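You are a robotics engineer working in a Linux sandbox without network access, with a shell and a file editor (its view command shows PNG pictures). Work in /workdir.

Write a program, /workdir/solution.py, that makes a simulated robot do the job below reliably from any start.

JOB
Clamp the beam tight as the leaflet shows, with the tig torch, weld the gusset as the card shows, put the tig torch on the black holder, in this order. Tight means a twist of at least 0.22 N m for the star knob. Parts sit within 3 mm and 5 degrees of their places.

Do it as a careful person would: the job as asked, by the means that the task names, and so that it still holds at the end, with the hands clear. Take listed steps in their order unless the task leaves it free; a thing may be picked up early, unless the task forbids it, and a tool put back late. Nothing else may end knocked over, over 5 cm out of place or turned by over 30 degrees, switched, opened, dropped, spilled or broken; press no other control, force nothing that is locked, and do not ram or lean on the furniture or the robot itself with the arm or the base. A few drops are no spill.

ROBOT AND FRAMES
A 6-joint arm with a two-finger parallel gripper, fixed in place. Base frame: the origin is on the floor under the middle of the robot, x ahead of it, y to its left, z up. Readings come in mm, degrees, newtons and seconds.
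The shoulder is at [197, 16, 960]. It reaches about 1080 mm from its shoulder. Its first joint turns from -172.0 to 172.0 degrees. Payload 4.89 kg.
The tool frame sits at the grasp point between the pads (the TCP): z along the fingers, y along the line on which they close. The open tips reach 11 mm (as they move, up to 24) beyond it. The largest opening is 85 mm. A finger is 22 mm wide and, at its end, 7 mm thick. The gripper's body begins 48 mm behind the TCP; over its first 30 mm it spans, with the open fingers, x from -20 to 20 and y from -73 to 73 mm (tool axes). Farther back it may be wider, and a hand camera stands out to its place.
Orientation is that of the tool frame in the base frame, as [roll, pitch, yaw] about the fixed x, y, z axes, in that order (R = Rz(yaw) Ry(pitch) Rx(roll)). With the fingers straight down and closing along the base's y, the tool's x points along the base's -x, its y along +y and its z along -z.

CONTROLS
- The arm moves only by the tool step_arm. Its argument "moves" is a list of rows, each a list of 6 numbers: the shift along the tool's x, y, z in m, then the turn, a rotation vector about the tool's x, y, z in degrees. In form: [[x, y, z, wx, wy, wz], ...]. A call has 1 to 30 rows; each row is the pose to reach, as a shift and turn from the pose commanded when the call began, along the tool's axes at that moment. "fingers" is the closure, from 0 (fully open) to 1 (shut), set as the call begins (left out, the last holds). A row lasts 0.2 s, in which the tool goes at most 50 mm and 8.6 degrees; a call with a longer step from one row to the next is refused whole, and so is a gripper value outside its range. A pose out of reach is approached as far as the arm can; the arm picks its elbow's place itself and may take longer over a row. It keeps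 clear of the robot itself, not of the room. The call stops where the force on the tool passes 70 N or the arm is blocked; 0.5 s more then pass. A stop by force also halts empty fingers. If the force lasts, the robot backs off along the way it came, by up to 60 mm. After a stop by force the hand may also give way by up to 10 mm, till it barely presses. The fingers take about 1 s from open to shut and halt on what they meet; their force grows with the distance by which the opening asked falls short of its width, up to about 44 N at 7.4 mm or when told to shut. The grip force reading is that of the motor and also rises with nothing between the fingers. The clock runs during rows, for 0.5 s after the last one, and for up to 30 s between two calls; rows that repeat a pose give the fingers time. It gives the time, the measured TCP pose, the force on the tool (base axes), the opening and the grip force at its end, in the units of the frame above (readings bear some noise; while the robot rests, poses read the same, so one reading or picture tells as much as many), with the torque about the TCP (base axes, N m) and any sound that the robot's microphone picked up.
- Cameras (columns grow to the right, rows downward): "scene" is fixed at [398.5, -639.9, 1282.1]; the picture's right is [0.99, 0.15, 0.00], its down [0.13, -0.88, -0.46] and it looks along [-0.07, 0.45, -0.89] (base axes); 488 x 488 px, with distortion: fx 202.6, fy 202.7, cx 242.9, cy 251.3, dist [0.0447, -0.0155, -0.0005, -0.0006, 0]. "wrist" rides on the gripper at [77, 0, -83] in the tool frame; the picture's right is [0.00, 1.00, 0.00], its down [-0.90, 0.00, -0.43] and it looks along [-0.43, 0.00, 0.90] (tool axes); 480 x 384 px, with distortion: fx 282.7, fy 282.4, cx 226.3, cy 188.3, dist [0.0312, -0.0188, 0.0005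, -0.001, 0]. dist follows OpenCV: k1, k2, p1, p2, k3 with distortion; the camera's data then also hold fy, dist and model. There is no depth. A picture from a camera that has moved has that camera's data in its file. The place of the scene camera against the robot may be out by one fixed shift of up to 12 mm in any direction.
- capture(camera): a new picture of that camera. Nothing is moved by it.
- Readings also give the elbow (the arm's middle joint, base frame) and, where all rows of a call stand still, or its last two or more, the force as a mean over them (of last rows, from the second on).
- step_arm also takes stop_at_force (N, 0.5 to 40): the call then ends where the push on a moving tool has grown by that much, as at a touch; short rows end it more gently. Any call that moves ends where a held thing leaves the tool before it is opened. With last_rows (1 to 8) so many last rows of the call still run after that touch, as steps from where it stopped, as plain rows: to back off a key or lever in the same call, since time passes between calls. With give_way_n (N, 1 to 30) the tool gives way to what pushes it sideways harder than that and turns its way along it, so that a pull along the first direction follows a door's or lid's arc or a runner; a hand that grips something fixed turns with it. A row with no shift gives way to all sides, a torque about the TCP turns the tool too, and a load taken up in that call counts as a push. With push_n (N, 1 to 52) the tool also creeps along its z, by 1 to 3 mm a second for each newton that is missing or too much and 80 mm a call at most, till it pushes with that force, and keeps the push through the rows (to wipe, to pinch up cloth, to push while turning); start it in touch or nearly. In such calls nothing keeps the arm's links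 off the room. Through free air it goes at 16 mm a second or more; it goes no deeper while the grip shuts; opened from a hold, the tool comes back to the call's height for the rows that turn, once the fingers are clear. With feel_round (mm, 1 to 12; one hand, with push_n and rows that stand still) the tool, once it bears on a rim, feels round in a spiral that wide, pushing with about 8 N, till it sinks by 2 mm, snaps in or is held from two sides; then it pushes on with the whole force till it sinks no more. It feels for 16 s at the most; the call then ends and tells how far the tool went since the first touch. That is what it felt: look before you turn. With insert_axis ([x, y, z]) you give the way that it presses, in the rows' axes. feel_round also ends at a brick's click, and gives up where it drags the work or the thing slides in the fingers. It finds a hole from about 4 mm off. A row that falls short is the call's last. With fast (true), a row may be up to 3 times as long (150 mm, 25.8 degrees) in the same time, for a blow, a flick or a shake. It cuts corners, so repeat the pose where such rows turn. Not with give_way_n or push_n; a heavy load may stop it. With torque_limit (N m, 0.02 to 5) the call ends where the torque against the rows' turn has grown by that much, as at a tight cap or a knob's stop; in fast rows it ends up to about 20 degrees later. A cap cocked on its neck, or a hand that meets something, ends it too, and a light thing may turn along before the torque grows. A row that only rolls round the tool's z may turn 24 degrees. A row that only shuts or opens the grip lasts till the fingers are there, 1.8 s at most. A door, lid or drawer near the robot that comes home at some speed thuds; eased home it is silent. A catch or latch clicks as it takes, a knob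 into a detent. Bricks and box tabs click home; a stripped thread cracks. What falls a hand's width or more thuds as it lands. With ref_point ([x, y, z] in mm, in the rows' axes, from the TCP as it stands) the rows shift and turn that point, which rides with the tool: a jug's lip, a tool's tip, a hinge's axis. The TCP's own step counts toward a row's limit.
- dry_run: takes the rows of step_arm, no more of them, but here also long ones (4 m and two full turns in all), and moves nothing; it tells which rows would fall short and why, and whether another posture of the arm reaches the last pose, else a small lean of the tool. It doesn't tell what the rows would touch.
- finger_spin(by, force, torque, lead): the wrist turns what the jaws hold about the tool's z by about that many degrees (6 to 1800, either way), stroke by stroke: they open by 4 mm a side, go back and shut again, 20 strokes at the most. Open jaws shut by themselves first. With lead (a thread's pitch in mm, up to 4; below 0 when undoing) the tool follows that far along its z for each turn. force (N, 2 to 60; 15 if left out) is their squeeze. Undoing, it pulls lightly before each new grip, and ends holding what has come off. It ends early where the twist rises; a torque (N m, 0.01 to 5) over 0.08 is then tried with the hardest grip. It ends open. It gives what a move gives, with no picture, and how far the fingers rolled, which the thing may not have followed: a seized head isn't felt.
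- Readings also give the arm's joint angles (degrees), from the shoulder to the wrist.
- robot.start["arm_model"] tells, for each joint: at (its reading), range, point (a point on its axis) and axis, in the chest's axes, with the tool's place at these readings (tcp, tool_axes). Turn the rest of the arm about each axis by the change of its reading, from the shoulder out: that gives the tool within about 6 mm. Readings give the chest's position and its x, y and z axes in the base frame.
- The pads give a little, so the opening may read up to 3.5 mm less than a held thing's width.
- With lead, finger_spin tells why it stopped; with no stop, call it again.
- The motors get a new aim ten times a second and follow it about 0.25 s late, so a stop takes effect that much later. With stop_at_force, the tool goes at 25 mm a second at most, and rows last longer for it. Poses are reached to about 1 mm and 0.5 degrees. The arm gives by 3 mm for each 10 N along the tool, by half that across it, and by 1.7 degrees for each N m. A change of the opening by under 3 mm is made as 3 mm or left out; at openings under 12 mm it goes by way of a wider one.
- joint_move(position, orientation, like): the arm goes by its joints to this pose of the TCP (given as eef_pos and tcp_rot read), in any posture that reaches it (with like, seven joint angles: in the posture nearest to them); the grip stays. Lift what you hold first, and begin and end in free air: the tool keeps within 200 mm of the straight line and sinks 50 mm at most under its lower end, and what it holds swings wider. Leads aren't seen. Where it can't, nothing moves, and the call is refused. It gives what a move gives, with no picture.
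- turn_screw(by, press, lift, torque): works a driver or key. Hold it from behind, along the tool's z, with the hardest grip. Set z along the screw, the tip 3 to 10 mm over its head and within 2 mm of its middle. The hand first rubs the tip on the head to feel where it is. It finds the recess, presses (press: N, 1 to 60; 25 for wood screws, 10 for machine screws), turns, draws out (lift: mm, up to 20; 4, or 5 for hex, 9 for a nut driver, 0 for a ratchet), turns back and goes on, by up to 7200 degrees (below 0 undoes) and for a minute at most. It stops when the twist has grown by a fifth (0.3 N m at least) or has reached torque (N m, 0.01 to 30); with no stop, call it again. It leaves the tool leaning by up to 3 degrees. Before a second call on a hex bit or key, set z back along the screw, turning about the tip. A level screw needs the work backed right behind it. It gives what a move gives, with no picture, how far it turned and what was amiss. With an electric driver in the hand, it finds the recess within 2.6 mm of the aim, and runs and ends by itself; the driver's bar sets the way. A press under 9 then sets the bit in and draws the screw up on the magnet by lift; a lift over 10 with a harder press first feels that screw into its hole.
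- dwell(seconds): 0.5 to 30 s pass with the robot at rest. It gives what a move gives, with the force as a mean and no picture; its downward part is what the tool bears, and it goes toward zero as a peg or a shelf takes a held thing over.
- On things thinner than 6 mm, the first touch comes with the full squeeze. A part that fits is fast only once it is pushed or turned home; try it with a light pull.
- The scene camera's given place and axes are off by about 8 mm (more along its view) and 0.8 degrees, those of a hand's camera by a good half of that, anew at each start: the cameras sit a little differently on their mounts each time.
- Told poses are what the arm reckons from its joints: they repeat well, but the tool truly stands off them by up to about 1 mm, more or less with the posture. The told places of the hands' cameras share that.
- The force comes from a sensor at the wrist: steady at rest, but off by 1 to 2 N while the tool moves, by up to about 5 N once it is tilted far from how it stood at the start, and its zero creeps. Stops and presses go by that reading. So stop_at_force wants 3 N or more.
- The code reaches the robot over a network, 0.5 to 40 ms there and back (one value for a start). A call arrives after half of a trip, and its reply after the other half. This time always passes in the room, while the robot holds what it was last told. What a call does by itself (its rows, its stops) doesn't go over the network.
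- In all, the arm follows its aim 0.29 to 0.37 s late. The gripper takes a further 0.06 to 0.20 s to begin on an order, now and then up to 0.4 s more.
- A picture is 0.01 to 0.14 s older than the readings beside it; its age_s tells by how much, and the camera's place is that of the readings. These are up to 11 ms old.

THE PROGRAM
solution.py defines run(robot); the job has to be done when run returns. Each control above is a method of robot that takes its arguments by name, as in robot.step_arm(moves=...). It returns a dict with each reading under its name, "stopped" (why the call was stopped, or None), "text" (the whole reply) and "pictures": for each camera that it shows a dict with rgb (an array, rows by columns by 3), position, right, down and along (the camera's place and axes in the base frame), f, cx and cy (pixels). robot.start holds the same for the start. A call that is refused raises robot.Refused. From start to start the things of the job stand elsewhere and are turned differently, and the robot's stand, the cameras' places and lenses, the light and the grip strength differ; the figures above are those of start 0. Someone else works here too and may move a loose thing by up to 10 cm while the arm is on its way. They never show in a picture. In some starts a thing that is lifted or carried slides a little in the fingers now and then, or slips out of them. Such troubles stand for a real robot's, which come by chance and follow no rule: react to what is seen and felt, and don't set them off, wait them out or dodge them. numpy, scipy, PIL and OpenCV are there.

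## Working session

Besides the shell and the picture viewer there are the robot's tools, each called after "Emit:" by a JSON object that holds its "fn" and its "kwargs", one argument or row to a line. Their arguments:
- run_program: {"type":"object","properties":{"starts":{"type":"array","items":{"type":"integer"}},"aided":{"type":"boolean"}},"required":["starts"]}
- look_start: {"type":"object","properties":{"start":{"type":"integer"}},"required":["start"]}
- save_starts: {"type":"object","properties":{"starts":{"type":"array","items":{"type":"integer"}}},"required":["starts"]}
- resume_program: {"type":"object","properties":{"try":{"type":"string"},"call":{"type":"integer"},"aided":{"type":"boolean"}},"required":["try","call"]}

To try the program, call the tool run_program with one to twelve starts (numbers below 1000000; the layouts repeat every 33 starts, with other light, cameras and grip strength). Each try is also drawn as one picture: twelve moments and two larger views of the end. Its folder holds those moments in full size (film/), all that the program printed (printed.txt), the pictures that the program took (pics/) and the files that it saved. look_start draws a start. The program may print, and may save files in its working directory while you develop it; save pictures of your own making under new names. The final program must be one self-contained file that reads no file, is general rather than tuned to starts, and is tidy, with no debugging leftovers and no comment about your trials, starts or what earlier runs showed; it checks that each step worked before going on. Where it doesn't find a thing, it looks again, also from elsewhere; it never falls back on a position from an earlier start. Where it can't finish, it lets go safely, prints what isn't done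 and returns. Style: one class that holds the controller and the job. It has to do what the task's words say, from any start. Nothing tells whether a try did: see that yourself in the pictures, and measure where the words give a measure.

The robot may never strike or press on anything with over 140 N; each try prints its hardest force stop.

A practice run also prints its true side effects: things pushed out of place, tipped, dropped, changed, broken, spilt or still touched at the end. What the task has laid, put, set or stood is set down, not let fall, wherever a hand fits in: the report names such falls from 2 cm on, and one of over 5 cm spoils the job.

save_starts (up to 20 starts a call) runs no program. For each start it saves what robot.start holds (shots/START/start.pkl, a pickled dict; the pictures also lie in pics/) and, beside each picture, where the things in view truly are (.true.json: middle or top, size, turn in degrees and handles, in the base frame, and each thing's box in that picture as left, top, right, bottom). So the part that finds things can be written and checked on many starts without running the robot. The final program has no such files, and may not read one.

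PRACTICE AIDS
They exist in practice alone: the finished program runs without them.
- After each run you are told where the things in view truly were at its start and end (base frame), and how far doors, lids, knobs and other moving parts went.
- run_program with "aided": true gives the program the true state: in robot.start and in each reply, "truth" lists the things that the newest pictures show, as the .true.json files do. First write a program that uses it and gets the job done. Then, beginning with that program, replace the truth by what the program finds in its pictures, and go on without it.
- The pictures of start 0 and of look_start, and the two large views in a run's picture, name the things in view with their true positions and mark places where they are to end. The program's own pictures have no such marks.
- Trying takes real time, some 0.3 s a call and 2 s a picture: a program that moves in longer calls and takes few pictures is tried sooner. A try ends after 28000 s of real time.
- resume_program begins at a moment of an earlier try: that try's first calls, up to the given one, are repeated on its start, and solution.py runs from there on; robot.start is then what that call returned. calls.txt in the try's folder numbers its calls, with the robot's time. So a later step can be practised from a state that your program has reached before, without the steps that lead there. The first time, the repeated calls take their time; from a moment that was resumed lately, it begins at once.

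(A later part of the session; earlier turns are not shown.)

```bash
cd /workdir; cat src/d_job.py
```

```text
# -------------------------------------------------------------------------------------- the job

CAMERA = np.array([77.0, 0.0, -83.0])
SIGHT = unit([-0.25, 0.0, 0.97])
HOVER = 42.0
SEARCH_AREA = (-262, 215, -500, 590)
PROBES = [(0, 0)] + [radius * way for radius, count in ((1.6, 4), (3.2, 8)) for way in circle(1, count)]
TIGHT, PITCH = 0.36, 1.25
SEAM_X, SEAM_Z, SEAM_ENDS = -16.0, 25.0, (-45.5, 46.5)
SEAM_MARKS = np.arange(-42.0, 43.0, 2.0)
ARC_GAP, WELD_STEP = 3.2, 1.25


def torch_at(y, height, inset=0.0):
    """The torch's pose with its tip over a point of the seam, or inset from it toward the gusset."""
    return shift(*(SEAM_X + inset, y, SEAM_Z + height) - TORCH_HEAD[:3, 3])


INSPECTION = torch_at(52, 45, -35)


class WeldJob:
    """Holds the arm's state and what is known of the bench, and does the job."""

    def __init__(self, robot):
        self.robot, self.reply = robot, robot.start
        self.frame = np.eye(4)
        self.aim = self.tool()
        self.opening = FULL_OPENING
        self.mounts, self.correction, self.margin, self.grey = [], np.eye(4), 20, np.ones(3)
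        self.fixed, self.loose, self.seated, self.load = [], [], [], None
        self.setbacks = []

    # ---- moving

    def tool(self):
        pose = shift(*self.reply["eef_pos"])
        pose[:3, :3] = Rotation.from_euler("xyz", self.reply["tcp_rot"], degrees=True).as_matrix()
        return inv(self.frame) @ pose

    def joints(self, pose):
        return joints_for(self.frame @ pose)

    def send(self, poses, **options):
        """Goes through the poses, one a row, and tells whether it got to the last."""
        for first in range(0, len(poses), 30):
            batch = poses[first:first + 30]
            rows = [(twist(inv(self.aim) @ p) * [0.001, 0.001, 0.001, 1, 1, 1]).tolist() for p in batch]
            self.reply = self.robot.step_arm(moves=rows, **options)
            if self.reply["stopped"] or "out of reach" in self.reply["text"]:
                self.aim = self.tool()
                return False
            self.aim = mean_pose([batch[-1], self.tool()])
        return True

    def glide(self, goal, step=20.0):
        """Moves straight to a pose, by about step mm a row."""
        return self.send(line(self.aim, goal, step))

    def rise(self, height, step=15.0):
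        return self.glide(shift(z=height) @ self.aim, step)

    def feel(self, goal, step, force):
        """Moves straight to a pose till the tool meets something, and tells whether it got there."""
        start = self.aim
        if self.send(line(start, goal, step), stop_at_force=force):
            return True
        if "row's line" in self.reply["text"]:
            way = twist(inv(start) @ goal)
            share = twist(inv(start) @ self.tool())[:3] @ way[:3] / (way[:3] @ way[:3])
            self.aim = start @ untwist(share * way)
        return False

    def fingers(self, opening):
        """Opens the fingers that far; 0 shuts them on what is between them."""
        aim = self.aim
        if self.send([aim], fingers=float(np.clip(1 - opening / FULL_OPENING, 0, 1))):
            self.aim = aim
        self.opening = opening or self.reply["width"]

    def things(self, but=None):
        return [t for t in self.loose + self.seated if t is not but]

    def obstacles(self, but=None):
        return self.fixed + [t.body for t in self.things(but)]

    def room(self, tool, opening, shapes):
        """How much room hand and arm have in a pose; below 0 where it is blocked or out of reach."""
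        q = self.joints(tool)
        if q is None:
            return -99.0
        if not shapes:
            return 30.0
        balls, lowest = apply(inv(self.frame), posture(q)[1]), apply(tool, hand_points(round(opening)))[:, 2].min()
        if q[0] < LEAST_PAN or lowest < BENCH + 1.4 or balls[:, 2].min() < BENCH + 70:
            return -1.0
        return min(hand_clearance(tool, opening, shapes), clearance(balls, shapes, ARM_RADIUS))

    def headroom(self, tool, opening, shapes):
        """How much room hand and arm have on the way straight down to a pose."""
        return min(*(self.room(shift(z=z) @ tool, opening, shapes) for z in (20, 45)),
                   *(hand_clearance(shift(z=z) @ tool, opening, shapes) for z in (70, 100)))

    def carried_points(self):
        return apply(self.load.hold, self.load.kind.shape.samples[::3, :3]) if self.load else np.zeros((0, 3))

    def raised(self, pose, level):
        """The pose lifted till hand and load are above a level, and drawn in as far as reach needs."""
        lowest = apply(pose, np.vstack([hand_points(round(self.opening)), self.carried_points()]))[:, 2].min()
        pose = shift(z=max(level - lowest, 0)) @ pose
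        inward = turn(z=self.radial(pose[:3, 3]))[:3, 0] * -10
        return next((p for p in (shift(*inward * k) @ pose for k in range(12)) if self.joints(p) is not None), None)

    def swing(self, start, goal):
        """The poses on the way from one pose to another as the joints turn evenly."""
        first, last = self.joints(start), self.joints(goal)
        pace = 28 if self.load else 44
        count = int(max(np.abs(last - first).max() / 8, apart(start, goal)[0] / pace)) + 1
        while True:
            poses = [inv(self.frame) @ posture(q)[0] for q in np.linspace(first, last, count + 1)]
            if all((apart(a, b) < (pace, 8)).all() for a, b in zip(poses, poses[1:])):
                return poses
            count += 1 + count // 8

    def route(self, goal, least=0):
        """The lowest way to a pose that keeps clear of everything: up, across and down. None if there is none."""
        shapes, carried = self.obstacles(), self.carried_points()

        def free(poses, margin):
            return all(self.room(p, self.opening, shapes) > margin and clearance(apply(p, carried), shapes) > margin for p in poses)

        for level in (20, 42, 60, 80, 110, 140, 190, 260, 330):
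            start, end = self.raised(self.aim, level), self.raised(goal, level)
            if level < least or start is None or end is None:
                continue
            across, down = self.swing(start, end), line(end, goal, 20)
            if free(across + [mean_pose(pair) for pair in zip(across, across[1:])], 10) and free(down, 0):
                return line(self.aim, start, 20) + across[1:] + down + [goal]
        return None

    def travel(self, goal, opening=None):
        """Goes to a pose, and tells whether it got there with what it holds.

        The fingers narrow before the way and widen after it. After a stop the arm tries a higher way, gently.
        """
        if opening is not None and opening < self.opening:
            self.fingers(opening)
        for least, options in ((0, {}), (140, {"stop_at_force": 15})):
            poses = self.route(goal, least)
            if poses is None:
                break
            arrived = self.send(poses, **options)
            if self.dropped():
                return False
            if arrived:
                if opening is not None and opening > self.opening:
                    self.fingers(opening)
                return True
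            self.rise(25)
        if self.load:
            raise RuntimeError(f"there is no free way for the {self.load.kind.name}")
        return False

    # ---- looking

    def look(self):
        picture = self.robot.capture(camera="wrist")["pictures"]["wrist"]
        told = shift(*picture["position"])
        told[:3, :3] = Rotation.from_matrix(np.array([picture[k] for k in ("right", "down", "along")]).T).as_matrix()
        told = inv(self.frame) @ told
        self.mounts.append(inv(self.tool()) @ told)
        image = straightened(picture)
        view = Record(image=image, edges=image, f=picture["f"], centre=np.array([picture["cx"], picture["cy"]]),
                      pose=told @ self.correction, tool=told @ inv(mean_pose(self.mounts[:40])), opening=self.reply["width"])
        view.free = free_mask(view, self.margin)
        return view

    def radial(self, point):
        """The heading that points from the shoulder to a point."""
        out = np.asarray(point) - apply(inv(self.frame), SHOULDER)
        return np.degrees(np.arctan2(out[1], out[0]))

    def viewpoint(self, point, distance, heading=None, lean=10):
        """A free pose from which the camera sees a point, as near to the heading and lean as can be."""
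        heading = self.radial(point) if heading is None else heading
        options = [(abs(tip) + abs(off) / 2 + more / 3, distance + more, heading + off, lean + tip)
                   for tip in range(-70, 31, 10) for off in (0, -30, 30, -60, 60, -90, 90, -135, 135, 180)
                   for more in (0, 50, 110, 200)]
        shapes = self.obstacles()
        for _, away, toward, slant in sorted(options):
            pose = hand(*point, toward, slant) @ shift(*(-away * SIGHT - CAMERA))
            if -52 < slant < 45 and self.joints(shift(z=30) @ pose) is not None and self.room(pose, FULL_OPENING, shapes) > 20:
                return pose
        return None

    def look_at(self, *targets):
        """Takes a picture of each target (point, distance, heading, lean) that can be seen."""
        poses = [self.viewpoint(*target) for target in targets]
        return [self.look() for pose in poses if pose is not None and self.travel(pose, FULL_OPENING)]

    def find_jig(self):
        bearing = self.radial(self.aim[:3, 3])
        for radius, heading in product((720, 560, 880), sorted((0, -25, 25, -50, 50), key=lambda h: abs(h - bearing))):
            point = apply(flat(SHOULDER[0], 0, 760, heading), (radius, 0, 0))
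            for needed, distance in ((3, 420), (6, 380)):
                found = [jig_from_spots(ring_spots(view, point), view.pose[:3, 3])
                         for view in self.look_at((point, distance, heading))]
                jig, count = found[0] if found else (None, 0)
                if count >= 5:
                    yield jig
                if count < needed:
                    break
                point, heading = jig[:3, 3], yaw_of(jig)

    def move_frame(self, pose):
        self.frame, self.aim = self.frame @ pose, inv(pose) @ self.aim

    def calibrate(self):
        """Makes the jig the frame of all poses, and finds how the camera sits on its mount."""
        for jig in self.find_jig():
            self.move_frame(jig)
            self.fixed = FIXTURES + SURROUNDINGS + [placed(TORCH, TORCH_HOME)]
            views = self.look_at(*(((x, y, 0), *rest) for x, y, *rest in (
                (-10, 140, 300, -90, 0), (-35, 145, 165, -90, 0), (-35, 145, 165, 0, 0), (-10, 140, 215, 0, 25),
                (-35, 145, 165, 90, 0), (-10, 0, 330, 90, -10), (-35, -145, 165, 90, 0), (-35, -145, 165, 0, 0),
                (-10, -140, 215, 0, -25), (-35, -145, 165, -90, 0))))
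            found = calibrated(views)
            if found and found.error < 0.6:
                self.move_frame(found.jig)
                self.correction, self.margin = found.mount, 4
                self.fixed, self.loose = FIXTURES + SURROUNDINGS, [thing(TORCHES, TORCH_HOME)]
                for view in views:
                    view.pose, view.tool = inv(found.jig) @ view.pose @ found.mount, inv(found.jig) @ view.tool
                    view.free = free_mask(view, self.margin)
                return views
            self.move_frame(inv(jig))
            self.fixed = []
        raise RuntimeError("the jig wasn't found")

    def missing(self):
        """The kinds of the parts whose whereabouts aren't known, one entry for each part."""
        return [k for k in (*KIT, TORCHES) for _ in range(len(k.places) - sum(t.kind is k for t in self.things()))]

    def scan(self, area, rows, columns, distance, slant=0):
        """Takes pictures all over an area of the bench."""
        xs, ys = (lo + (np.arange(n) + 0.5) / n * (hi - lo) for lo, hi, n in zip(area[::2], area[1::2], (rows, columns)))
        points = [(x, y, BENCH) for k, x in enumerate(xs) for y in ys[::-1 if k % 2 else 1]]
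        return self.look_at(*((p, distance, self.radial(p) + slant, 10 - abs(slant) / 3) for p in points))

    def survey(self, views=()):
        """Looks over the whole bench for the missing parts; again and from elsewhere if some stay missing."""
        views = list(views)
        for columns, distance, slant, anywhere in ((7, 300, 0, False), (8, 230, 50, False), (6, 260, -50, True)):
            views += self.scan(SEARCH_AREA, 3, columns, distance, slant)
            self.grey = bench_grey(views)
            self.loose += find_parts(views, SEARCH_AREA, self.missing(), self.things(), self.grey, anywhere)
            if not self.missing():
                return

    def close_views(self, part, count):
        """Takes pictures of a part from near by: of both ends of a long one, else from count sides."""
        middle = middle_of(part)
        if part.kind.long:
            across = self.radial(middle) + wrap(yaw_of(part.pose) - self.radial(middle), 180)
            return self.look_at(*((apply(part.pose, (0, y, 12)), 185, across + side, 0)
                                  for y in (-140, 140) for side in (-45, 45)[:count // 2]))
        return self.look_at(*((middle, 165, self.radial(middle) + side, lean)
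                              for side, lean in ((-70, -12), (70, -12), (0, -20), (0, 35))[:count]))

    def search(self, of_kind, point, radius, views=(), anywhere=False):
        """Looks round a point for one part that isn't accounted for."""
        spots = np.add.outer(point[:2], (-radius, radius))
        area = np.clip(spots.ravel(), np.repeat(SEARCH_AREA[::2], 2), np.repeat(SEARCH_AREA[1::2], 2))
        if not views:
            wide = np.clip(area + of_kind.reach / 2 * np.array([-1, 1, -1, 1]), -500, (215, 215, 590, 590))
            views = self.scan(wide, 2, 2 + of_kind.long, 260)
        found = find_parts(views, area, [of_kind], self.things(), self.grey, anywhere)
        self.loose += found
        return found[0] if found else None

    def forget(self, part):
        self.loose = [t for t in self.loose if t is not part]

    def locate(self, part, anywhere=False):
        """Measures a loose part from near by. If it is gone, it is looked for round about."""
        of_kind, middle = part.kind, middle_of(part)
        lying = of_kind is PINS and tilt(part.pose) > 10
        views = self.close_views(part, 4 if lying or anywhere else 2)
        self.forget(part)
        if lying or anywhere and not of_kind.long:
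            found = self.search(of_kind, middle, 25, views, anywhere)
        else:
            fit = refined(views, of_kind, part.pose, self.obstacles(), self.grey)
            found = thing(of_kind, fit.pose) if fit.sure and fit.support > 0.45 else None
            self.loose += [found] if found else []
        if found:
            found.measured = True
        else:
            self.search(of_kind, middle, 125, anywhere=anywhere)
        return found
< truncated lines 303-424 >
...n parts)):
            plans.append(plan)
            if plan.cost < 1.5 or plan.part.measured:
                break
        if not plans:
            plans += islice(filter(None, (self.plan_parking(part, place) for part in parts)), 1)
        if not plans or min(p.cost for p in plans) > 4.5 and not of_kind.long:
            plans += islice(filter(None, (self.plan_drag(part, place) for part in parts)), 1)
        if not plans:
            neighbours = [t for part in parts for t in self.loose
                          if t.kind not in (of_kind, TORCHES) and overlap(part, [t.body]) > -25]
            plans += islice(filter(None, map(self.plan_parking, neighbours)), 1)
        return min(plans, key=lambda p: p.cost, default=None)

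    # ---- handling

    def dropped(self):
        """Tells whether the load has left the fingers, and if so finds it again."""
        if not self.load or abs(self.reply["width"] - self.load.width) < 5 and "left the tool" not in self.reply["text"]:
            return False
        part, self.load = thing(self.load.kind, self.tool() @ self.load.hold), None
        print(f"The {part.kind.name} slipped out of the fingers.")
        self.opening = self.reply["width"]
        self.rise(HOVER)
        self.loose.append(part)
        self.locate(part, anywhere=True)
        return True

    def take(self, plan):
        """Takes a part up, after a last look at it. If that fails, it is located anew."""
        part, grip = plan.part, plan.grip
        if not self.travel(shift(z=HOVER) @ grip.tool, plan.opening):
            self.setbacks.append(grip.tool)
            return False
        fit = self.sight(part, leeway(part.kind, part.pose))
        distance, angle = apart(fit.pose, part.pose)
        if fit.sure and distance < 3.5 and angle * part.kind.reach < 250:
            tool = grip.tool if part.kind.long or tilt(part.pose) > 10 else fit.pose @ inv(part.pose) @ grip.tool
            self.glide(shift(z=HOVER - 12) @ tool)
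            self.feel(tool, 4, 7)
            if apart(self.tool(), tool)[0] < 3:
                self.fingers(0)
                if abs(self.reply["width"] - grip.width) < 3:
                    x, _, z = (inv(self.tool()) @ tool)[:3, 3]
                    self.load = Record(kind=part.kind, hold=shift(x, 0, z) @ grip.hold, width=self.reply["width"])
                    self.load.marks = None if part.kind.long else landmarks(self.look(), part.kind.shape, self.load.hold)
                    self.forget(part)
                    self.rise(32, 8)
                    return not self.dropped()
                self.fingers(plan.opening)
            self.setbacks.append(tool)
            self.rise(HOVER)
        self.locate(part)
        return False

    def drag(self, plan):
        """Presses on a part with the shut fingertips, slides it along the bench and locates it anew."""
        part = plan.part
        if self.travel(shift(z=HOVER) @ plan.start, 0):
            self.glide(shift(z=10) @ plan.start)
            self.feel(shift(z=-4) @ plan.start, 2, 4)
            if abs((self.tool() - plan.start)[2, 3]) < 2.5:
                self.send(line(self.aim, shift(*(plan.end - plan.start)[:3, 3]) @ self.aim, 4), push_n=9, stop_at_force=20)
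                self.forget(part)
                part = thing(part.kind, shift(*(self.tool() - plan.start)[:2, 3]) @ part.pose)
                self.loose.append(part)
            self.rise(HOVER)
        self.locate(part)

    def sight(self, part, spread):
        """Fits a part to one new picture."""
        view = self.look()
        view = dimmed(view) if part.kind is PINS and tilt(part.pose) > 10 else view
        return examine([view], part.kind, part.pose, spread, self.obstacles(but=part), self.grey)

    def slid(self):
        """Looks whether the load has slid between the pads, and if so allows for it."""
        load = self.load
        slide = slide_in_hand(self.look(), load.marks) if load.marks else None
        if slide is not None:
            load.hold, load.marks.hold = slide @ load.hold, slide @ load.marks.hold
        return slide is not None

    def over(self, place, height):
        """The tool's pose that holds the load at a height above a place."""
        return shift(z=height) @ place @ inv(self.load.hold)

    def height(self, place):
        return (self.tool() @ self.load.hold)[2, 3] - place[2, 3]

    def lower(self, place, enough):
        """Lowers the load till it bears, giving way to the sides; tells whether it got near enough to its place."""
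        goal = self.over(place, -4)
        for _ in range(5):
            before = self.height(place)
            self.feel(goal, 1.5, 6)
            if self.height(place) < enough or self.height(place) > before - 0.6:
                break
            goal = shift(z=-4 - self.height(place)) @ self.tool()
        return self.height(place) < enough

    def release(self, plan):
        """Lets go of the load and draws the hand up."""
        part = thing(self.load.kind, plan.place)
        self.load = None
        self.fingers(max(plan.release, self.reply["width"]))
        self.rise(HOVER, 8)
        return part

    def put(self, plan):
        """Brings the load to its place and sets it down. Gives the part, or None if it was lost on the way."""
        of_kind, place = self.load.kind, plan.place
        entry = 4 if plan.parking and of_kind is not TORCHES else of_kind.entry
        if not self.travel(self.over(place, entry + 12)):
            return None
        self.slid()
        enough = 12 if plan.parking or of_kind is KNOBS else min(entry / 2, 4)
        for x, y in PROBES:
            self.glide(self.over(shift(x, y) @ place, entry + 3), 8)
            down = self.lower(shift(x, y) @ place, enough)
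            if self.dropped():
                return None
            if down or of_kind is PINS and self.height(place) < 8:
                break
            self.rise(entry + 3 - self.height(place), 8)
        else:
            if not plan.parking:
                self.setbacks.append(self.over(place, 0))
                return self.put_aside()
            self.lower(place, enough)
        plan.parking = plan.parking or of_kind is KNOBS and not self.tighten(place)
        return self.release(plan)

    def put_aside(self):
        """Lays the load on the open bench; the torch goes back on its holder."""
        part = thing(self.load.kind, self.tool() @ self.load.hold)
        grip = Record(tool=self.tool(), hold=self.load.hold, width=self.load.width, cost=0, taking=(0, self.opening))
        spots = chain(*(islice(self.free_spots(part, rest), 200) for rest in landings(part)[::-1]))
        for place in TORCHES.places if part.kind is TORCHES else spots:
            plan = self.plan(part, [grip], [place], self.obstacles(), 65)
            if plan:
                plan.parking = True
                part = self.put(plan)
                self.loose += [part] if part else []
                return None
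        raise RuntimeError(f"there is no room to lay the {part.kind.name} down")

    def tighten(self, place):
        """Runs the held knob down its stud till the twist says that it is tight, and tells whether it did."""
        self.send([self.aim] * 3, push_n=15, feel_round=4)
        upright = self.over(place, self.height(place))
        for _ in range(4):
            self.reply = self.robot.finger_spin(by=1080, force=25, torque=TIGHT, lead=PITCH)
            self.aim = self.tool()
            if "rose to the torque" in (self.reply["stopped"] or ""):
                return True
            drop = self.reply.get("fingers rolled", 0) / 360 * PITCH
            upright = shift(z=-drop) @ about(place[:3, 3], turn(z=yaw_of(self.aim) - yaw_of(upright))) @ upright
            self.glide(upright)
        return False

    def sits(self, part):
        """Looks whether a part that was just let go sits in its place."""
        if part.kind is KNOBS:
            view = self.look()
            fit = max((examine([view], KNOBS, shift(z=z) @ part.pose @ turn(z=yaw), [0.4, 0.4, 2, 0, 0, 10], self.fixed, self.grey)
                       for z in (0, 3, 6) for yaw in (0, 20, 40)), key=lambda f: f.support)
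            return fit.support > 0.35 and fit.pose[2, 3] < part.pose[2, 3] + 2
        fit = self.sight(part, leeway(part.kind, part.pose))
        if fit.support < 0.45 or (apart(fit.pose, part.pose) > (2.2, 3)).any():
            fit = refined(self.close_views(part, 4), part.kind, part.pose, self.obstacles(), self.grey)
        return fit.support > 0.42 and (apart(fit.pose, part.pose) < (2.6, 4)).all()

    def install(self, of_kind, place):
        """Brings one part of a kind to a place in the jig."""
        for _ in range(14):
            if not any(t.kind is of_kind for t in self.loose):
                self.survey()
            plan = self.next_move(of_kind, place)
            if plan is None:
                raise RuntimeError(f"no {of_kind.name} is to be had")
            if not plan.part.measured and (plan.part.kind.long or tilt(plan.part.pose) > 10 or plan.cost > 1.5):
                self.locate(plan.part)
                continue
            if plan.grip is None:
                self.drag(plan)
                continue
            part = self.put(plan) if self.take(plan) else None
            if part and not plan.parking and self.sits(part):
                self.seated.append(part)
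                return
            if part:
                self.loose.append(part)
                self.locate(part, anywhere=not plan.parking)
        raise RuntimeError(f"the {of_kind.name} wouldn't go into its place")

    # ---- the job

    def clamp(self):
        """Builds the beam in the leaflet's order, the places farthest from the arm first."""
        shoulder = inv(self.frame) @ shift(*SHOULDER)
        for of_kind in KIT:
            for place in sorted(of_kind.places, key=lambda p: -apart(p, shoulder)[0]):
                self.install(of_kind, place)

    def plan_welding(self, torch):
        """A grip on the torch with which the arm reaches the whole seam and the holder, camera toward the head if it can."""
        stations = [torch_at(SEAM_ENDS[0], 0), torch_at(SEAM_ENDS[1], 0), INSPECTION]
        for options in ([g for g in grips(torch) if g.hold[0, 1] > 0.9], grips(torch)):
            options = [g for g in options if all(self.joints(p @ inv(g.hold)) is not None for p in stations)]
            plan = self.plan(torch, options, [TORCH_HOME], self.obstacles(but=torch))
            if plan:
                return plan
        raise RuntimeError("the tig torch can't be taken")

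    def seam_brightness(self):
        """How bright the seam is at each of its marks, against the steel beside it."""
        view = self.look()
        strips = [[(SEAM_X + x, y, SEAM_Z) for y in SEAM_MARKS] for x in (-1, 0, 1, -9, 7)]
        light = sample(view.image, project(view, strips)).mean(2)
        return light[:3].mean(0) / light[3:].mean(0)

    def touch(self, y, inset):
        """Lowers the tip onto the gusset's edge by small steps. Gives the height at which it bears, or None."""
        forces = []
        for height in (16, 13, 10, 8, 6, *range(4, -7, -1)):
            self.send([self.over(torch_at(y, height, inset), 0)] * 4)
            forces.append(self.reply.get("mean force", self.reply["wrist_force"])[2])
            if forces[-1] > np.median(forces) + 1.1:
                return self.height(torch_at(y, 0))
        return None

    def run_bead(self, first, last, attempt):
        """Touches the seam, lifts the tip, leads it from first to last and lifts it away.

        Tells whether it did. A torch that seems to have slid in the fingers is at first not used.
        """
        y, inset, wary = min(first + 2.5 + attempt, last - 4), 2 + attempt / 4, attempt < 2
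        if not self.travel(self.over(torch_at(y, 16, inset), 0)) or self.slid() and wary:
            return False
        level = self.touch(y, inset)
        rows = []
        if level is not None and not (wary and abs(level) > 3):
            lifted, start, end = (self.over(torch_at(at, level + ARC_GAP), 0) for at in (y - 1, first, last))
            rows = [lifted] + line(lifted, start, WELD_STEP) + line(start, end, WELD_STEP) + [end]
        away = rows[-1] if rows else self.aim
        self.send(rows + [shift(z=15) @ away, shift(z=30) @ away])
        return not self.dropped() and bool(rows)

    def take_torch(self):
        for _ in range(8):
            if TORCHES in self.missing():
                self.loose.append(thing(TORCHES, TORCH_HOME))
                if not self.locate(self.loose[-1]) and TORCHES in self.missing():
                    self.survey()
            torch = next((t for t in self.loose if t.kind is TORCHES), None)
            if torch is None:
                break
            if not torch.measured:
                self.locate(torch)
            else:
                plan = self.plan_welding(torch)
                if self.take(plan):
                    return plan
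        raise RuntimeError("the tig torch couldn't be taken")

    def weld(self):
        """Welds the seam, and goes again over any stretch that a picture shows to be bare."""
        plan, before, attempt = None, None, 0
        for _ in range(14):
            plan = plan if self.load else self.take_torch()
            if not self.travel(self.over(INSPECTION, 0)):
                continue
            brightness = self.seam_brightness()
            before = brightness if before is None else before
            bare = SEAM_MARKS[brightness < before + 0.15]
            if not len(bare):
                return plan
            if attempt == 6:
                break
            if not self.run_bead(max(bare[0] - 6, SEAM_ENDS[0]), min(bare[-1] + 6, SEAM_ENDS[1]), attempt) and self.load:
                self.put_aside()
            attempt += 1
        raise RuntimeError("the seam couldn't be welded")

    def put_torch_back(self, plan):
        torch = self.put(plan)
        if torch and self.sits(torch):
            self.seated.append(torch)
        else:
            self.loose += [torch] if torch else []
            self.install(TORCHES, TORCH_HOME)

    def let_go(self):
        """Lays down what is held, and lifts the hand clear."""
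        if self.load:
            self.put_aside()
        self.fingers(FULL_OPENING)
        self.rise(90)

    def run(self):
        steps = ["clamping the beam", "welding the gusset", "putting the tig torch on its holder"]
        try:
            self.survey(self.calibrate())
            self.clamp()
            steps.pop(0)
            plan = self.weld()
            steps.pop(0)
            self.put_torch_back(plan)
            print("The beam is clamped, the gusset is welded and the tig torch is on its holder.")
        except (RuntimeError, self.robot.Refused) as trouble:
            print(f"Stopped because {trouble}. Not done: {', '.join(steps)}.")
        self.let_go()
```

```bash
cd /workdir; sed -n 300,428p src/d_job.py
```

```text
        else:
            self.search(of_kind, middle, 125, anywhere=anywhere)
        return found

    # ---- planning

    def fit_cost(self, tool, width, gaps, part, shapes):
        """How tight it is for the hand to come down round a part, and the opening for it; None if it can't."""
        if any(self.joints(shift(z=z) @ tool) is None for z in (-4, 0, 50)):
            return None
        options = []
        for gap in gaps:
            opening = min(max(width + 2 * gap, 14), FULL_OPENING)
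            room = self.room(tool, opening, shapes)
            if room < -gaps[0]:
                break
            if room > 1.2 and hand_clearance(tool, opening, [part]) > 1.2:
                room = min(room, self.headroom(tool, opening, shapes))
                if room > 1.2:
                    options.append((0.6 * max(4.5 - room, 0) + 0.25 * (gaps[0] - gap), opening))
            if options and options[-1][0] < 0.01:
                break
        setbacks = sum((apart(tool, pose) < (20, 15)).all() for pose in self.setbacks)
        return min(((cost + 2 * setbacks, opening) for cost, opening in options), default=None)

    def taking(self, part, grip, shapes):
        """How tight it is to take a part with a grip, and the opening for it; None if it can't be done."""
        if not hasattr(grip, "taking"):
            skew = np.radians(abs(grip.skew))
            width = grip.width / np.cos(skew) + 22 * np.tan(skew)
            grip.taking = self.fit_cost(grip.tool, width, (7, 4.5, 2.5), part.body, shapes)
            if grip.skew and grip.taking and overlap(thing(part.kind, grip.tool @ grip.hold), shapes) > 0:
                grip.taking = None
        return grip.taking

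    def plan(self, part, options, places, shapes, most_tilt=60):
        """The best of the grips that takes a part to one of the places, or None."""
        best, known = None, {}
        for grip in options:
            if best and grip.cost + 0.4 >= best.cost:
                break
            ends = [(place, place @ inv(grip.hold)) for place in places]
            ends = [(place, tool) for place, tool in ends if tool[2, 2] < 0 and tilt(tool) < most_tilt]
            if not ends or not self.taking(part, grip, shapes):
                continue
            roll = self.joints(grip.tool)[5]
            for place, tool in ends:
                q = self.joints(tool)
                if q is None:
                    continue
                cost = grip.cost + grip.taking[0] + (tilt(tool) / 30) ** 2 + (abs(roll) + abs(q[5]) + abs(q[5] - roll)) / 900
                if best and cost >= best.cost:
                    continue
                key = tool.round(1).tobytes()
                if key not in known:
                    known[key] = self.fit_cost(tool, grip.width, (4, 2.5), placed(part.kind.shape, place), shapes)
                if known[key] and (not best or cost + known[key][0] < best.cost):
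                    best = Record(part=part, grip=grip, opening=grip.taking[1], place=place, release=known[key][1],
                                  cost=cost + known[key][0], parking=False)
        return best

    def plan_seating(self, part, place, shapes, most_grips=None):
        return self.plan(part, islice(grips(part), most_grips), [place @ t for t in part.kind.turns], shapes,
                         3 if part.kind is KNOBS else 60)

    def free_spots(self, part, rest):
        """The poses in which a part could be laid on the open bench, the handiest first."""
        shapes, shoulder, middle = self.obstacles(but=part), apply(inv(self.frame), SHOULDER), middle_of(part)
        spots = level_grid(-210, 160, -460, 560, BENCH, 30).reshape(-1, 3)
        far = np.linalg.norm((spots - shoulder)[:, :2], axis=1)
        effort = np.linalg.norm(spots - middle, axis=1) + 6 * np.maximum(np.abs(far - 660) - 170, 0)
        for spot in spots[np.argsort(effort)]:
            if clearance(spot[None] + 8 * UP, shapes, 20) < 25:
                continue
            for yaw in sorted(range(-180, 180, 30), key=abs):
                laid = thing(part.kind, flat(*spot, yaw) @ rest)
                if edge_room(laid) > 12 and overlap(laid, shapes) < -20:
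                    yield laid.pose

    def plan_parking(self, part, target=None):
        """A plan that lays a part on the open bench, from where it can go on to its target."""
        shapes = self.obstacles(but=part)
        options = list(islice((g for g in grips(part, (0,) if part.kind is PINS and tilt(part.pose) < 10 else (0, -15, 15, -30, 30), 2.5) if self.taking(part, g, shapes)), 20))
        for rest in landings(part) if options else ():
            for place in islice(self.free_spots(part, rest), 150):
                plan = self.plan(part, options, [place], shapes, 65)
                halfway = rest[2, 2] < 0.9 and part.kind is not PINS
                if plan and (target is None or halfway or self.plan_seating(thing(part.kind, place), target, shapes)):
                    plan.parking = True
                    return plan
        return None

    def plan_drag(self, part, target):
        """A plan that slides a part under the shut fingertips to where it is easy to take, or None."""
        if part.kind in (PINS, TORCHES) or tilt(part.pose) > 10:
            return None
        shapes, best = self.obstacles(but=part), None
        top = np.r_[middle_of(part)[:2], np.vstack(part.body.corners)[:, 2].max()]
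        tools = [hand(*top, yaw_of(part.pose) + heading, lean) @ shift(11 * np.sign(lean), 0, -tip_depth(0))
                 for lean in (0, 10, -10, 20, -20, 30, -30, 40, -40) for heading in range(0, 360, 30)]
        rooms = [min(self.room(t, 0, shapes), self.headroom(t, 0, shapes)) for t in tools]
        tools = sorted(((tilt(t) / 30) ** 2 + 0.6 * max(8 - room, 0), k, t) for k, (t, room) in enumerate(zip(tools, rooms)) if room > 3)
        ways = [turn(z=a)[:3, 1] for a in (yaw_of(part.pose), yaw_of(part.pose) + 180, *range(0, 360 * (not part.kind.long), 30))]
        brink = min(12, edge_room(part) - 0.5)
        for distance in range(20, 201, 20):
            moves = [(way, thing(part.kind, shift(*way * distance) @ part.pose)) for way in ways]
            moves = [(way, moved) for way, moved in moves if edge_room(moved) > brink and overlap(moved, shapes) < -2]
            ways, effort = [way for way, _ in moves], 2.5 + distance / 100
            if not tools or best and best.cost < effort + tools[0][0] + 0.5:
                break
            for way, moved in moves:
                onward = self.plan_seating(moved, target, shapes, 30)
                for tightness, _, tool in tools[:12] if onward else ():
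                    cost, end = effort + tightness + onward.cost, shift(*way * distance) @ tool
                    if (not best or cost < best.cost) and self.headroom(end, 0, shapes) > 3 and all(
                            self.room(p, 0, shapes) > 3 for p in line(tool, end, 10)):
                        best = Record(part=part, grip=None, start=tool, end=end, place=moved.pose, cost=cost)
        return best

    def next_move(self, of_kind, place):
        """A plan that seats a part of this kind or, where that is tight or can't be done, one that eases it."""
        parts = sorted((t for t in self.loose if t.kind is of_kind),
                       key=lambda t: (tilt(t.pose) > 10, not t.measured, apart(t.pose, place)[0]))
        plans = []
        for plan in filter(None, (self.plan_seating(part, place, self.obstacles(but=part)) for part in parts)):
            plans.append(plan)
            if plan.cost < 1.5 or plan.part.measured:
                break
        if not plans:
```

```bash
cd /workdir; cat src/b2_cell.py src/b_arm.py
```

```text
# ------------------------------------------------------------------------------ the jig and kit

BENCH = -18.0
BENCH_AREA = (-251.5, 480.0, -545.0, 590.0)
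HOLES = np.array([(50.5, 130), (50.5, -130), (-29.2, 169), (-29.2, -169), (-50.5, 130), (-50.5, -130)])
RINGS = join(*(marking(circle(radius, 24, x, y), 0) for x, y in HOLES for radius in (5.5, 8.1, 11.4)))
MIDDLE, STUD, BLOCK = 8.5, 105.0, 145.0
LENGTHWAYS = turn(x=90)


def mirrored(*shapes):
    """The shapes and their mirror images across the middle of the jig."""
    return join(*shapes, *(placed(s, np.diag([1.0, -1, 1, 1])) for s in shapes))


def beam(x, y, z0, z1, bevel):
    """A box that reaches x and y to either side, with its long edges bevelled."""
    half = [(x - bevel, z0), (x, z0 + bevel), (x, z1 - bevel), (x - bevel, z1)]
    section = half + [(-a, b) for a, b in half[::-1]]
    return placed(loft([(section, -y), (section, y)]), LENGTHWAYS)


JIG = join(box(-76, 76, -200, 200, BENCH, 0), box(59, 76, -125, -100, 0, 10), mirrored(
    lathe([(4, 0), (4, 45)], MIDDLE, STUD), box(-15, 32, BLOCK - 8.5, BLOCK + 8.5, 0, 16), box(-15, 32, 34, 46, 0, 21),
    box(-4, 21, 46, 52, 0, 27.5), box(24.5, 48, 161, 169, 0, 19),
    lathe([(8, 0), (8, 7)], 64, 187), lathe([(8, 0), (8, 7)], -64, 187)))
SOCKETS = np.vstack([HOLES, list(product((23.5, 73.5), (275, 330, 385)))])
PIN_RACK = join(box(2.5, 93.5, 250, 410, BENCH, 1), *(marking(circle(6, 16, x, y), 1) for x, y in SOCKETS[6:]))
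BAR_RACK = join(box(-145, -108, -102, 142, BENCH, -16),
                *(box(x, x + 12.5, y, y + 24, BENCH, -2) for x in (-144.5, -121) for y in (-102, 118)))
HOLDER = join(box(-185, -130, -379, -245, BENCH, -12),
              *(box(-177, -136, y, y + 12, BENCH, 66) for y in (-267, -369)),
              *(box(-168, -145, y, y + 15, 39, 52) for y in (-255, -384)))
PLACARDS = join(loft([(oblong(185, 480, 110, 575), BENCH), (oblong(345, 480, 110, 575), 290)], step=99),
                loft([(oblong(215, 480, -185, 110), BENCH), (oblong(345, 480, -185, 110), 230)], step=99))
WELDER = join(box(246, 520, -441, -301, BENCH, 186), box(255, 520, -390, -352, 186, 240), box(226, 246, -428, -388, 75, 115),
              *(box(223, 246, y - 14, y + 14, 9, 37) for y in (-332, -408)))
LEAD = join(cable(7, (-156.5, -400, 60), (-156.5, -440, 52), (-153, -473, 28), (-125, -508, -3), (-85, -539, -15), (10, -555, -15)),
            cable(7, (228, -408, 23), (190, -413, 16), (150, -429, -8), (134, -452, -15), (155, -485, -15), (250, -487, -15)))
SURROUNDINGS = [PLACARDS, WELDER, LEAD]
FIXTURES = [JIG, PIN_RACK, BAR_RACK, HOLDER]
BENCH_TOP = marking(oblong(*BENCH_AREA), BENCH)

TORCH_HOME = flat(-156.5, -312, 60)
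TORCH_HEAD = shift(0, 101.5, -58.3) @ turn(x=11.8)
TORCH = outlined(join(
    rounded_box(11, 61, 10.5, 4), *(placed(lathe(p), LENGTHWAYS) for p in ([(6.5, -84), (6.5, -61)], [(6, 61), (6, 74)])),
    *(placed(lathe(p), TORCH_HEAD) for p in ([(0.3, 0), (1, 2), (1, 5)], [(4.7, 5), (5.3, 27)],
                                             [(5.3, 27), (8.3, 36), (8.7, 70)], [(5, 70), (5, 92)]))))

PIN = join(lathe([(3.5, 0), (5, 2), (5, 14)]), lathe([(8, 14), (8, 39), (5, 45)]))
TUBE = join(beam(12.5, 160, 0, 25, 1.2),
            *(placed(marking(oblong(-10.5, 10.5, 2, 23), 160), turn(z=a) @ LENGTHWAYS) for a in (0, 180)))
BAR = box(-4, 4, -160, 160, 0, 25)
CHANNEL = [(-12.5, 0), (-9.5, 0), (-9.5, 22), (9.5, 22), (9.5, 0), (12.5, 0), (12.5, 25), (-12.5, 25)]
RIB = filled(placed(loft([(CHANNEL, -24), (CHANNEL, 24)]), LENGTHWAYS),
             box(-12.5, -9.5, -24, 24, 0, 25), box(9.5, 12.5, -24, 24, 0, 25), box(-12.5, 12.5, -24, 24, 22, 25))
GUSSET = join(box(-24, 24, -45, 45, 0, 4), lathe([(10, 4), (10, 26)]), marking(circle(4.5), 26))
STRAP = join(box(-11, 11, -48, 48, 0, 12), marking(circle(5), 12))
STAR = circle(1, 60) * (13.6 + 4.3 * np.abs(np.cos(np.arange(60) * np.pi / 10)) ** 1.3)[:, None]
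KNOB = join(lathe([(8.5, 0), (8.5, 11)]), marking(circle(4.3), 25),
            filled(loft([(STAR, 11), (STAR, 25)], smooth=True), loft([(circle(13, 12), z) for z in (11, 25)]),
                   *(loft([(circle(3.6, 8, x, y), z) for z in (11, 25)]) for x, y in circle(13.6, 6))))


def handle(point, azimuth, width, bite, cost=0.0):
    """A place to pinch: the closing line's middle and way, and how far the pads should reach below it."""
    return Record(point=np.array(point, float), across=turn(z=azimuth)[:3, 0], width=width, bite=bite, cost=cost)


def resting(shape, pose):
    """The pose of a shape, turned like this, that lies on the level z = 0 over the origin."""
    corners = apply(pose, np.vstack(shape.corners))
    middle = (corners.min(0) + corners.max(0)) / 2
    return shift(-middle[0], -middle[1], -corners[:, 2].min()) @ pose


def kind(name, shape, colour, turns, falls, handles, places, entry):
    """A sort of part.

    turns is the angle about z after which it looks the same, falls are the other ways it may lie,
    and entry is how far above its place it can first meet the jig.
    """
    corners, s = np.vstack(shape.corners), shape.samples[::3]
    return Record(name=name, shape=shape, colour=colour, period=turns, turns=[turn(z=a) for a in range(0, 360, turns)],
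                  rests=[np.eye(4)] + [resting(shape, turn(*fall)) for fall in falls], handles=handles, places=places,
                  entry=entry, middle=(corners.min(0) + corners.max(0)) / 2, reach=np.ptp(corners, axis=0).max() / 2,
                  long=np.ptp(corners[:, 1]) > 200, inner=s[:, :3] - 2.5 * unit(s[:, 6:9] + s[:, 9:12]))


# Colours against the bench's grey: log(red / green) and log(blue / green), and how far each may stray.
SHINY, STEEL = (-0.055, 0.04, 0.035, 0.16), (0.075, 0.0, 0.045, 0.07)
YELLOW, RED, BLUE = (0.07, -0.58, 0.2, 0.24), (0.95, 0.0, 0.4, 0.3), (-0.5, 0.6, 0.4, 0.4)
PINS = kind("pin", PIN, SHINY, 15, [(0, 90), (0, 75), (0, 60)],
            [handle((0, 0, z), a, 16, 6, cost) for a in range(0, 180, 15) for z, cost in ((26, 0), (31, 0.6))],
            [flat(x, y, -14) for x, y in HOLES], 14)
ALONG = [((0, y, z), abs(y) / 6 + cost) for y in (0, 12, -12, 24, -24) for z, cost in ((12.5, 0), (19, 2.6))]
TUBES = kind("square tube", TUBE, STEEL, 180, [], [handle(p, 0, 25, 8, cost) for p, cost in ALONG], [flat(-29, 0, 0)], 31)
BARS = kind("flat bar", BAR, STEEL, 180, [], [handle(p, 0, 8, 8, cost) for p, cost in ALONG], [flat(37.5, 0, 0)], 31)
RIBS = kind("rib", RIB, STEEL, 180, [(0, 90), (0, 180)], [handle((0, y, 18), 0, 25, 7, abs(y) / 8) for y in (0, 10, -10)]
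            + [handle((0, 0, z), 90, 48, 8, 1) for z in (18, 12.5)], [flat(MIDDLE, y, 0, 90) for y in (BLOCK, -BLOCK)], 25)
GUSSETS = kind("gusset", GUSSET, STEEL, 180, [],
               [handle((0, 0, 17), a, 20, 8, 0.3 * (a % 90 > 0)) for a in range(0, 180, 15)], [flat(MIDDLE, 0, 21)], 7)
STRAPS = kind("strap", STRAP, YELLOW, 180, [(0, 90)], [handle((0, y, 6), 0, 22, 4, abs(y) / 12) for y in (0, 18, -18, 36, -36)],
              [flat(MIDDLE, y, 25, 90) for y in (STUD, -STUD)], 20)
KNOBS = kind("star knob", KNOB, RED, 60, [(0, 180)], [handle((0, 0, 19), a, 35, 8) for a in (30, 90, 150)],
             [flat(MIDDLE, y, 37) for y in (STUD, -STUD)], 8)
TORCHES = kind("tig torch", TORCH, BLUE, 360, [(0, 90), (0, -90)], [handle((0, y, 0), 0, 22, 8, (24 - y) / 12) for y in (24, 12, 0)],
               [TORCH_HOME], 18)
TORCHES.inner = TORCHES.inner[np.abs(TORCHES.inner[:, 1]) < 58]
KIT = PINS, TUBES, BARS, RIBS, GUSSETS, STRAPS, KNOBS


def thing(of_kind, pose):
    if of_kind is PINS and tilt(pose) > 10:
        pose = pose @ turn(z=np.degrees(np.arctan2(-pose[2, 1], -pose[2, 0])))
    return Record(kind=of_kind, pose=pose, body=placed(of_kind.shape, pose), measured=False)


def middle_of(part):
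    return apply(part.pose, part.kind.middle)


def edge_room(part):
    """How far a part keeps from the edges of the bench."""
    corners = np.vstack(part.body.corners)[:, :2]
    return min((corners - BENCH_AREA[::2]).min(), (BENCH_AREA[1::2] - corners).min())


def landings(part):
    """The ways to lay a part down: a quarter turn nearer to upright if it has fallen over, and as it lies."""
    ways = np.vstack([np.eye(3), -np.eye(3)]) @ part.pose[:3, :3].T
    as_it_lies = aligning(ways[ways[:, 2].argmax()], UP) @ part.pose
    poses = [as_it_lies]
    if as_it_lies[2, 2] < 0.5 and part.kind is not PINS:
        poses.insert(0, aligning(as_it_lies[:3, 2 if as_it_lies[2, 2] > -0.5 else 0], UP) @ as_it_lies)
    return [resting(part.kind.shape, pose) for pose in poses]


def grip_at(part, pinch, flip, lean, bite, skew, cost):
    """The tool's pose, and the part's pose in the tool, for one way to take a part by a handle."""
    across, point = part.pose[:3, :3] @ pinch.across, apply(part.pose, pinch.point)
    squared = about(point, aligning(across, across * [1, 1, 0])) @ part.pose
    sine, cosine = abs(np.sin(np.radians(lean))), np.cos(np.radians(lean))
    inward = min(22, bite / max(sine, 1e-6)) / 2
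    tool = hand(*point, np.degrees(np.arctan2(across[1], across[0])) + 90 + flip, lean)
    tool = tool @ shift(np.sign(lean) * (11 - inward), 0, (bite - inward * sine) / cosine - tip_depth(pinch.width))
    return Record(tool=about(point, turn(z=skew)) @ tool, hold=inv(tool) @ squared, width=pinch.width, skew=skew, cost=cost)


def grips(part, skews=(0,), lean_step=10):
    """The ways to take a part, best first.

    A skew grip comes down turned against the part, and the closing fingers draw the part square.
    """
    level = [h for h in part.kind.handles if abs(part.pose[2, :3] @ h.across) <= 0.2]
    ways = [(h, flip, lean, h.bite - less, skew, h.cost + 0.4 * less + (lean / 30) ** 2 + abs(skew) / 8)
            for h, flip, lean, less, skew in product(level, (0, 180), np.arange(-60, 61, lean_step), (0, 2, 4, 6), skews)
            if h.bite - less >= 2]
    return (grip_at(part, *way) for way in sorted(ways, key=lambda way: way[-1]))


# ------------------------------------------------------------------------------------ the robot

SHOULDER = np.array([60.0, 0.0, 960.0])
UPPER_ARM, FOREARM, SIDE_STEP, WRIST_STEP, TOOL_LENGTH = 425.0, 392.0, 134.0, 100.0, 242.0
JOINT_LOW = np.array([-165.0, -90.0, 10.0, -60.0, 20.0, -171.0])
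JOINT_HIGH = np.array([165.0, 108.0, 160.0, 218.0, 143.0, 171.0])
LEAST_PAN = -105.0
ARM_RADIUS, FULL_OPENING = 61.0, 85.0


def joints_for(tool):
    """The elbow-up joint angles for a tool pose in the base frame, or None if out of reach."""
    x_axis, z_axis = tool[:3, 0], tool[:3, 2]
    wrist = tool[:3, 3] - TOOL_LENGTH * z_axis - SHOULDER
    radius = np.hypot(wrist[0], wrist[1])
    if radius < 2 * SIDE_STEP:
        return None
    pan = np.arctan2(wrist[1], wrist[0]) - np.arcsin(SIDE_STEP / radius)
    out, side = np.array([np.cos(pan), np.sin(pan), 0]), np.array([-np.sin(pan), np.cos(pan), 0])
    step = unit(np.cross(z_axis, side))
    inner = wrist - WRIST_STEP * step
    cosine = ((inner @ out) ** 2 + inner[2] ** 2 - UPPER_ARM ** 2 - FOREARM ** 2) / (2 * UPPER_ARM * FOREARM)
    if abs(cosine) > 1:
        return None
    elbow = np.arccos(cosine)
    lift = np.arctan2(inner @ out, inner[2]) - np.arctan2(FOREARM * np.sin(elbow), UPPER_ARM + FOREARM * cosine)
    pitch = lift + elbow + np.arctan2(step[2], step @ out)
    roll = np.arctan2(-x_axis @ np.cross(z_axis, step), -x_axis @ step)
    q = np.degrees([pan, lift, elbow, pitch, np.arccos(z_axis @ side), roll])
    return q if np.all((q > JOINT_LOW) & (q < JOINT_HIGH)) else None


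def posture(q):
    """The tool pose at these joint angles, and the middles of balls that wrap forearm and wrist."""
    elbow = shift(*SHOULDER) @ turn(z=q[0]) @ turn(y=q[1]) @ shift(z=UPPER_ARM) @ turn(y=q[2])
    wrist = elbow @ shift(z=FOREARM) @ turn(y=-q[3]) @ shift(y=SIDE_STEP)
    flange = wrist @ shift(x=WRIST_STEP) @ turn(x=90 - q[4]) @ turn(y=180) @ turn(z=q[5])
    centres = np.vstack([apply(elbow, [(0, 7, z) for z in np.linspace(0, FOREARM, 8)]),
                         apply(wrist, [(0, -90, 0), (0, -45, 0), (-20, 0, 0), (50, 0, 0)]),
                         apply(flange, [(0, 0, -20), (0, 0, 30), (0, 0, 70)])])
    return flange @ shift(z=TOOL_LENGTH), centres


def tip_depth(opening):
    """How far the fingertips reach beyond the TCP: they swing on links 57 mm long."""
    return np.sqrt(57.1 ** 2 - (opening / 2 - 5.2) ** 2) - 32.8


def hand_blocks(opening):
    """The hand as boxes (x0, x1, y0, y1, z0, z1) in the tool frame, pads first."""
    y, tip = opening / 2, tip_depth(opening)
    finger = [(-11, 11, y, y + 7.5, tip - 38, tip),
              (-9, 9, y + 7.5, y + 10, tip - 38, tip - 4),
              (-9, 9, y + 10, y + 14, tip - 38, tip - 11),
              (-16, 16, y, y + 35, tip - 62, tip - 38)]
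    fingers = [b for x0, x1, y0, y1, z0, z1 in finger
               for b in ((x0, x1, y0, y1, z0, z1), (x0, x1, -y1, -y0, z0, z1))]
    span = min(75, y + 58)
    return fingers + [(-20, 20, -span, span, -100, min(-45, tip - 56)), (-39, 39, -39, 39, -175, -104),
                      (-59, -30, -21, 21, -126, -86), (39, 63, -10, 10, -130, -104),
                      (61, 101, -22, 22, -120, -80)]


def skin(block, step):
    """Points all over the faces of a box."""
    axes = [np.linspace(lo, hi, max(2, int(np.ceil((hi - lo) / step)) + 1))
            for lo, hi in zip(block[::2], block[1::2])]
    points = np.stack(np.meshgrid(*axes), -1).reshape(-1, 3)
    return points[((points == block[::2]) | (points == block[1::2])).any(1)]


@lru_cache(maxsize=None)
def hand_points(opening):
    blocks = hand_blocks(opening)
    return np.vstack([skin(b, 5.5) for b in blocks[:6]] + [skin(b, 12) for b in blocks[6:]])


def solids_near(shapes, low, high):
    """The planes, corners and bounds of those solids of the shapes that reach into a box."""
    return [(shape.solids[k], shape.corners[k], shape.bounds[k]) for shape in shapes
            for k in np.flatnonzero(((shape.bounds[:, 0] < high) & (shape.bounds[:, 1] > low)).all(1))]


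def clearance(points, shapes, radius=0.0):
    """The least distance, up to 30 mm, from balls round these points to the shapes."""
    least, columns = 30.0, points.T.copy()
    low, high = columns.min(1, initial=np.inf), columns.max(1, initial=-np.inf)
    for planes, _, (lo, hi) in solids_near(shapes, low - radius - least, high + radius + least):
        gap = np.maximum(lo[:, None] - columns, columns - hi[:, None]).max(0)
        near = gap < least + radius
        if near.any():
            least = min(least, np.maximum((planes[:, :3] @ columns[:, near] - planes[:, 3:]).max(0), gap[near]).min() - radius)
    return least


def hand_clearance(tool, opening, shapes):
    """The least distance from the hand to the shapes."""
    points = apply(tool, hand_points(round(opening)))
    corners = [c for _, c, _ in solids_near(shapes, points.min(0) - 30, points.max(0) + 30)]
    corners = apply(inv(tool), np.vstack(corners + [np.zeros((0, 3))])).T.copy()
    blocks = np.array(hand_blocks(opening))[..., None]
    poke = np.maximum(blocks[:, ::2] - corners, corners - blocks[:, 1::2]).max(1).min(initial=30)
    return min(poke, clearance(points, shapes))
```

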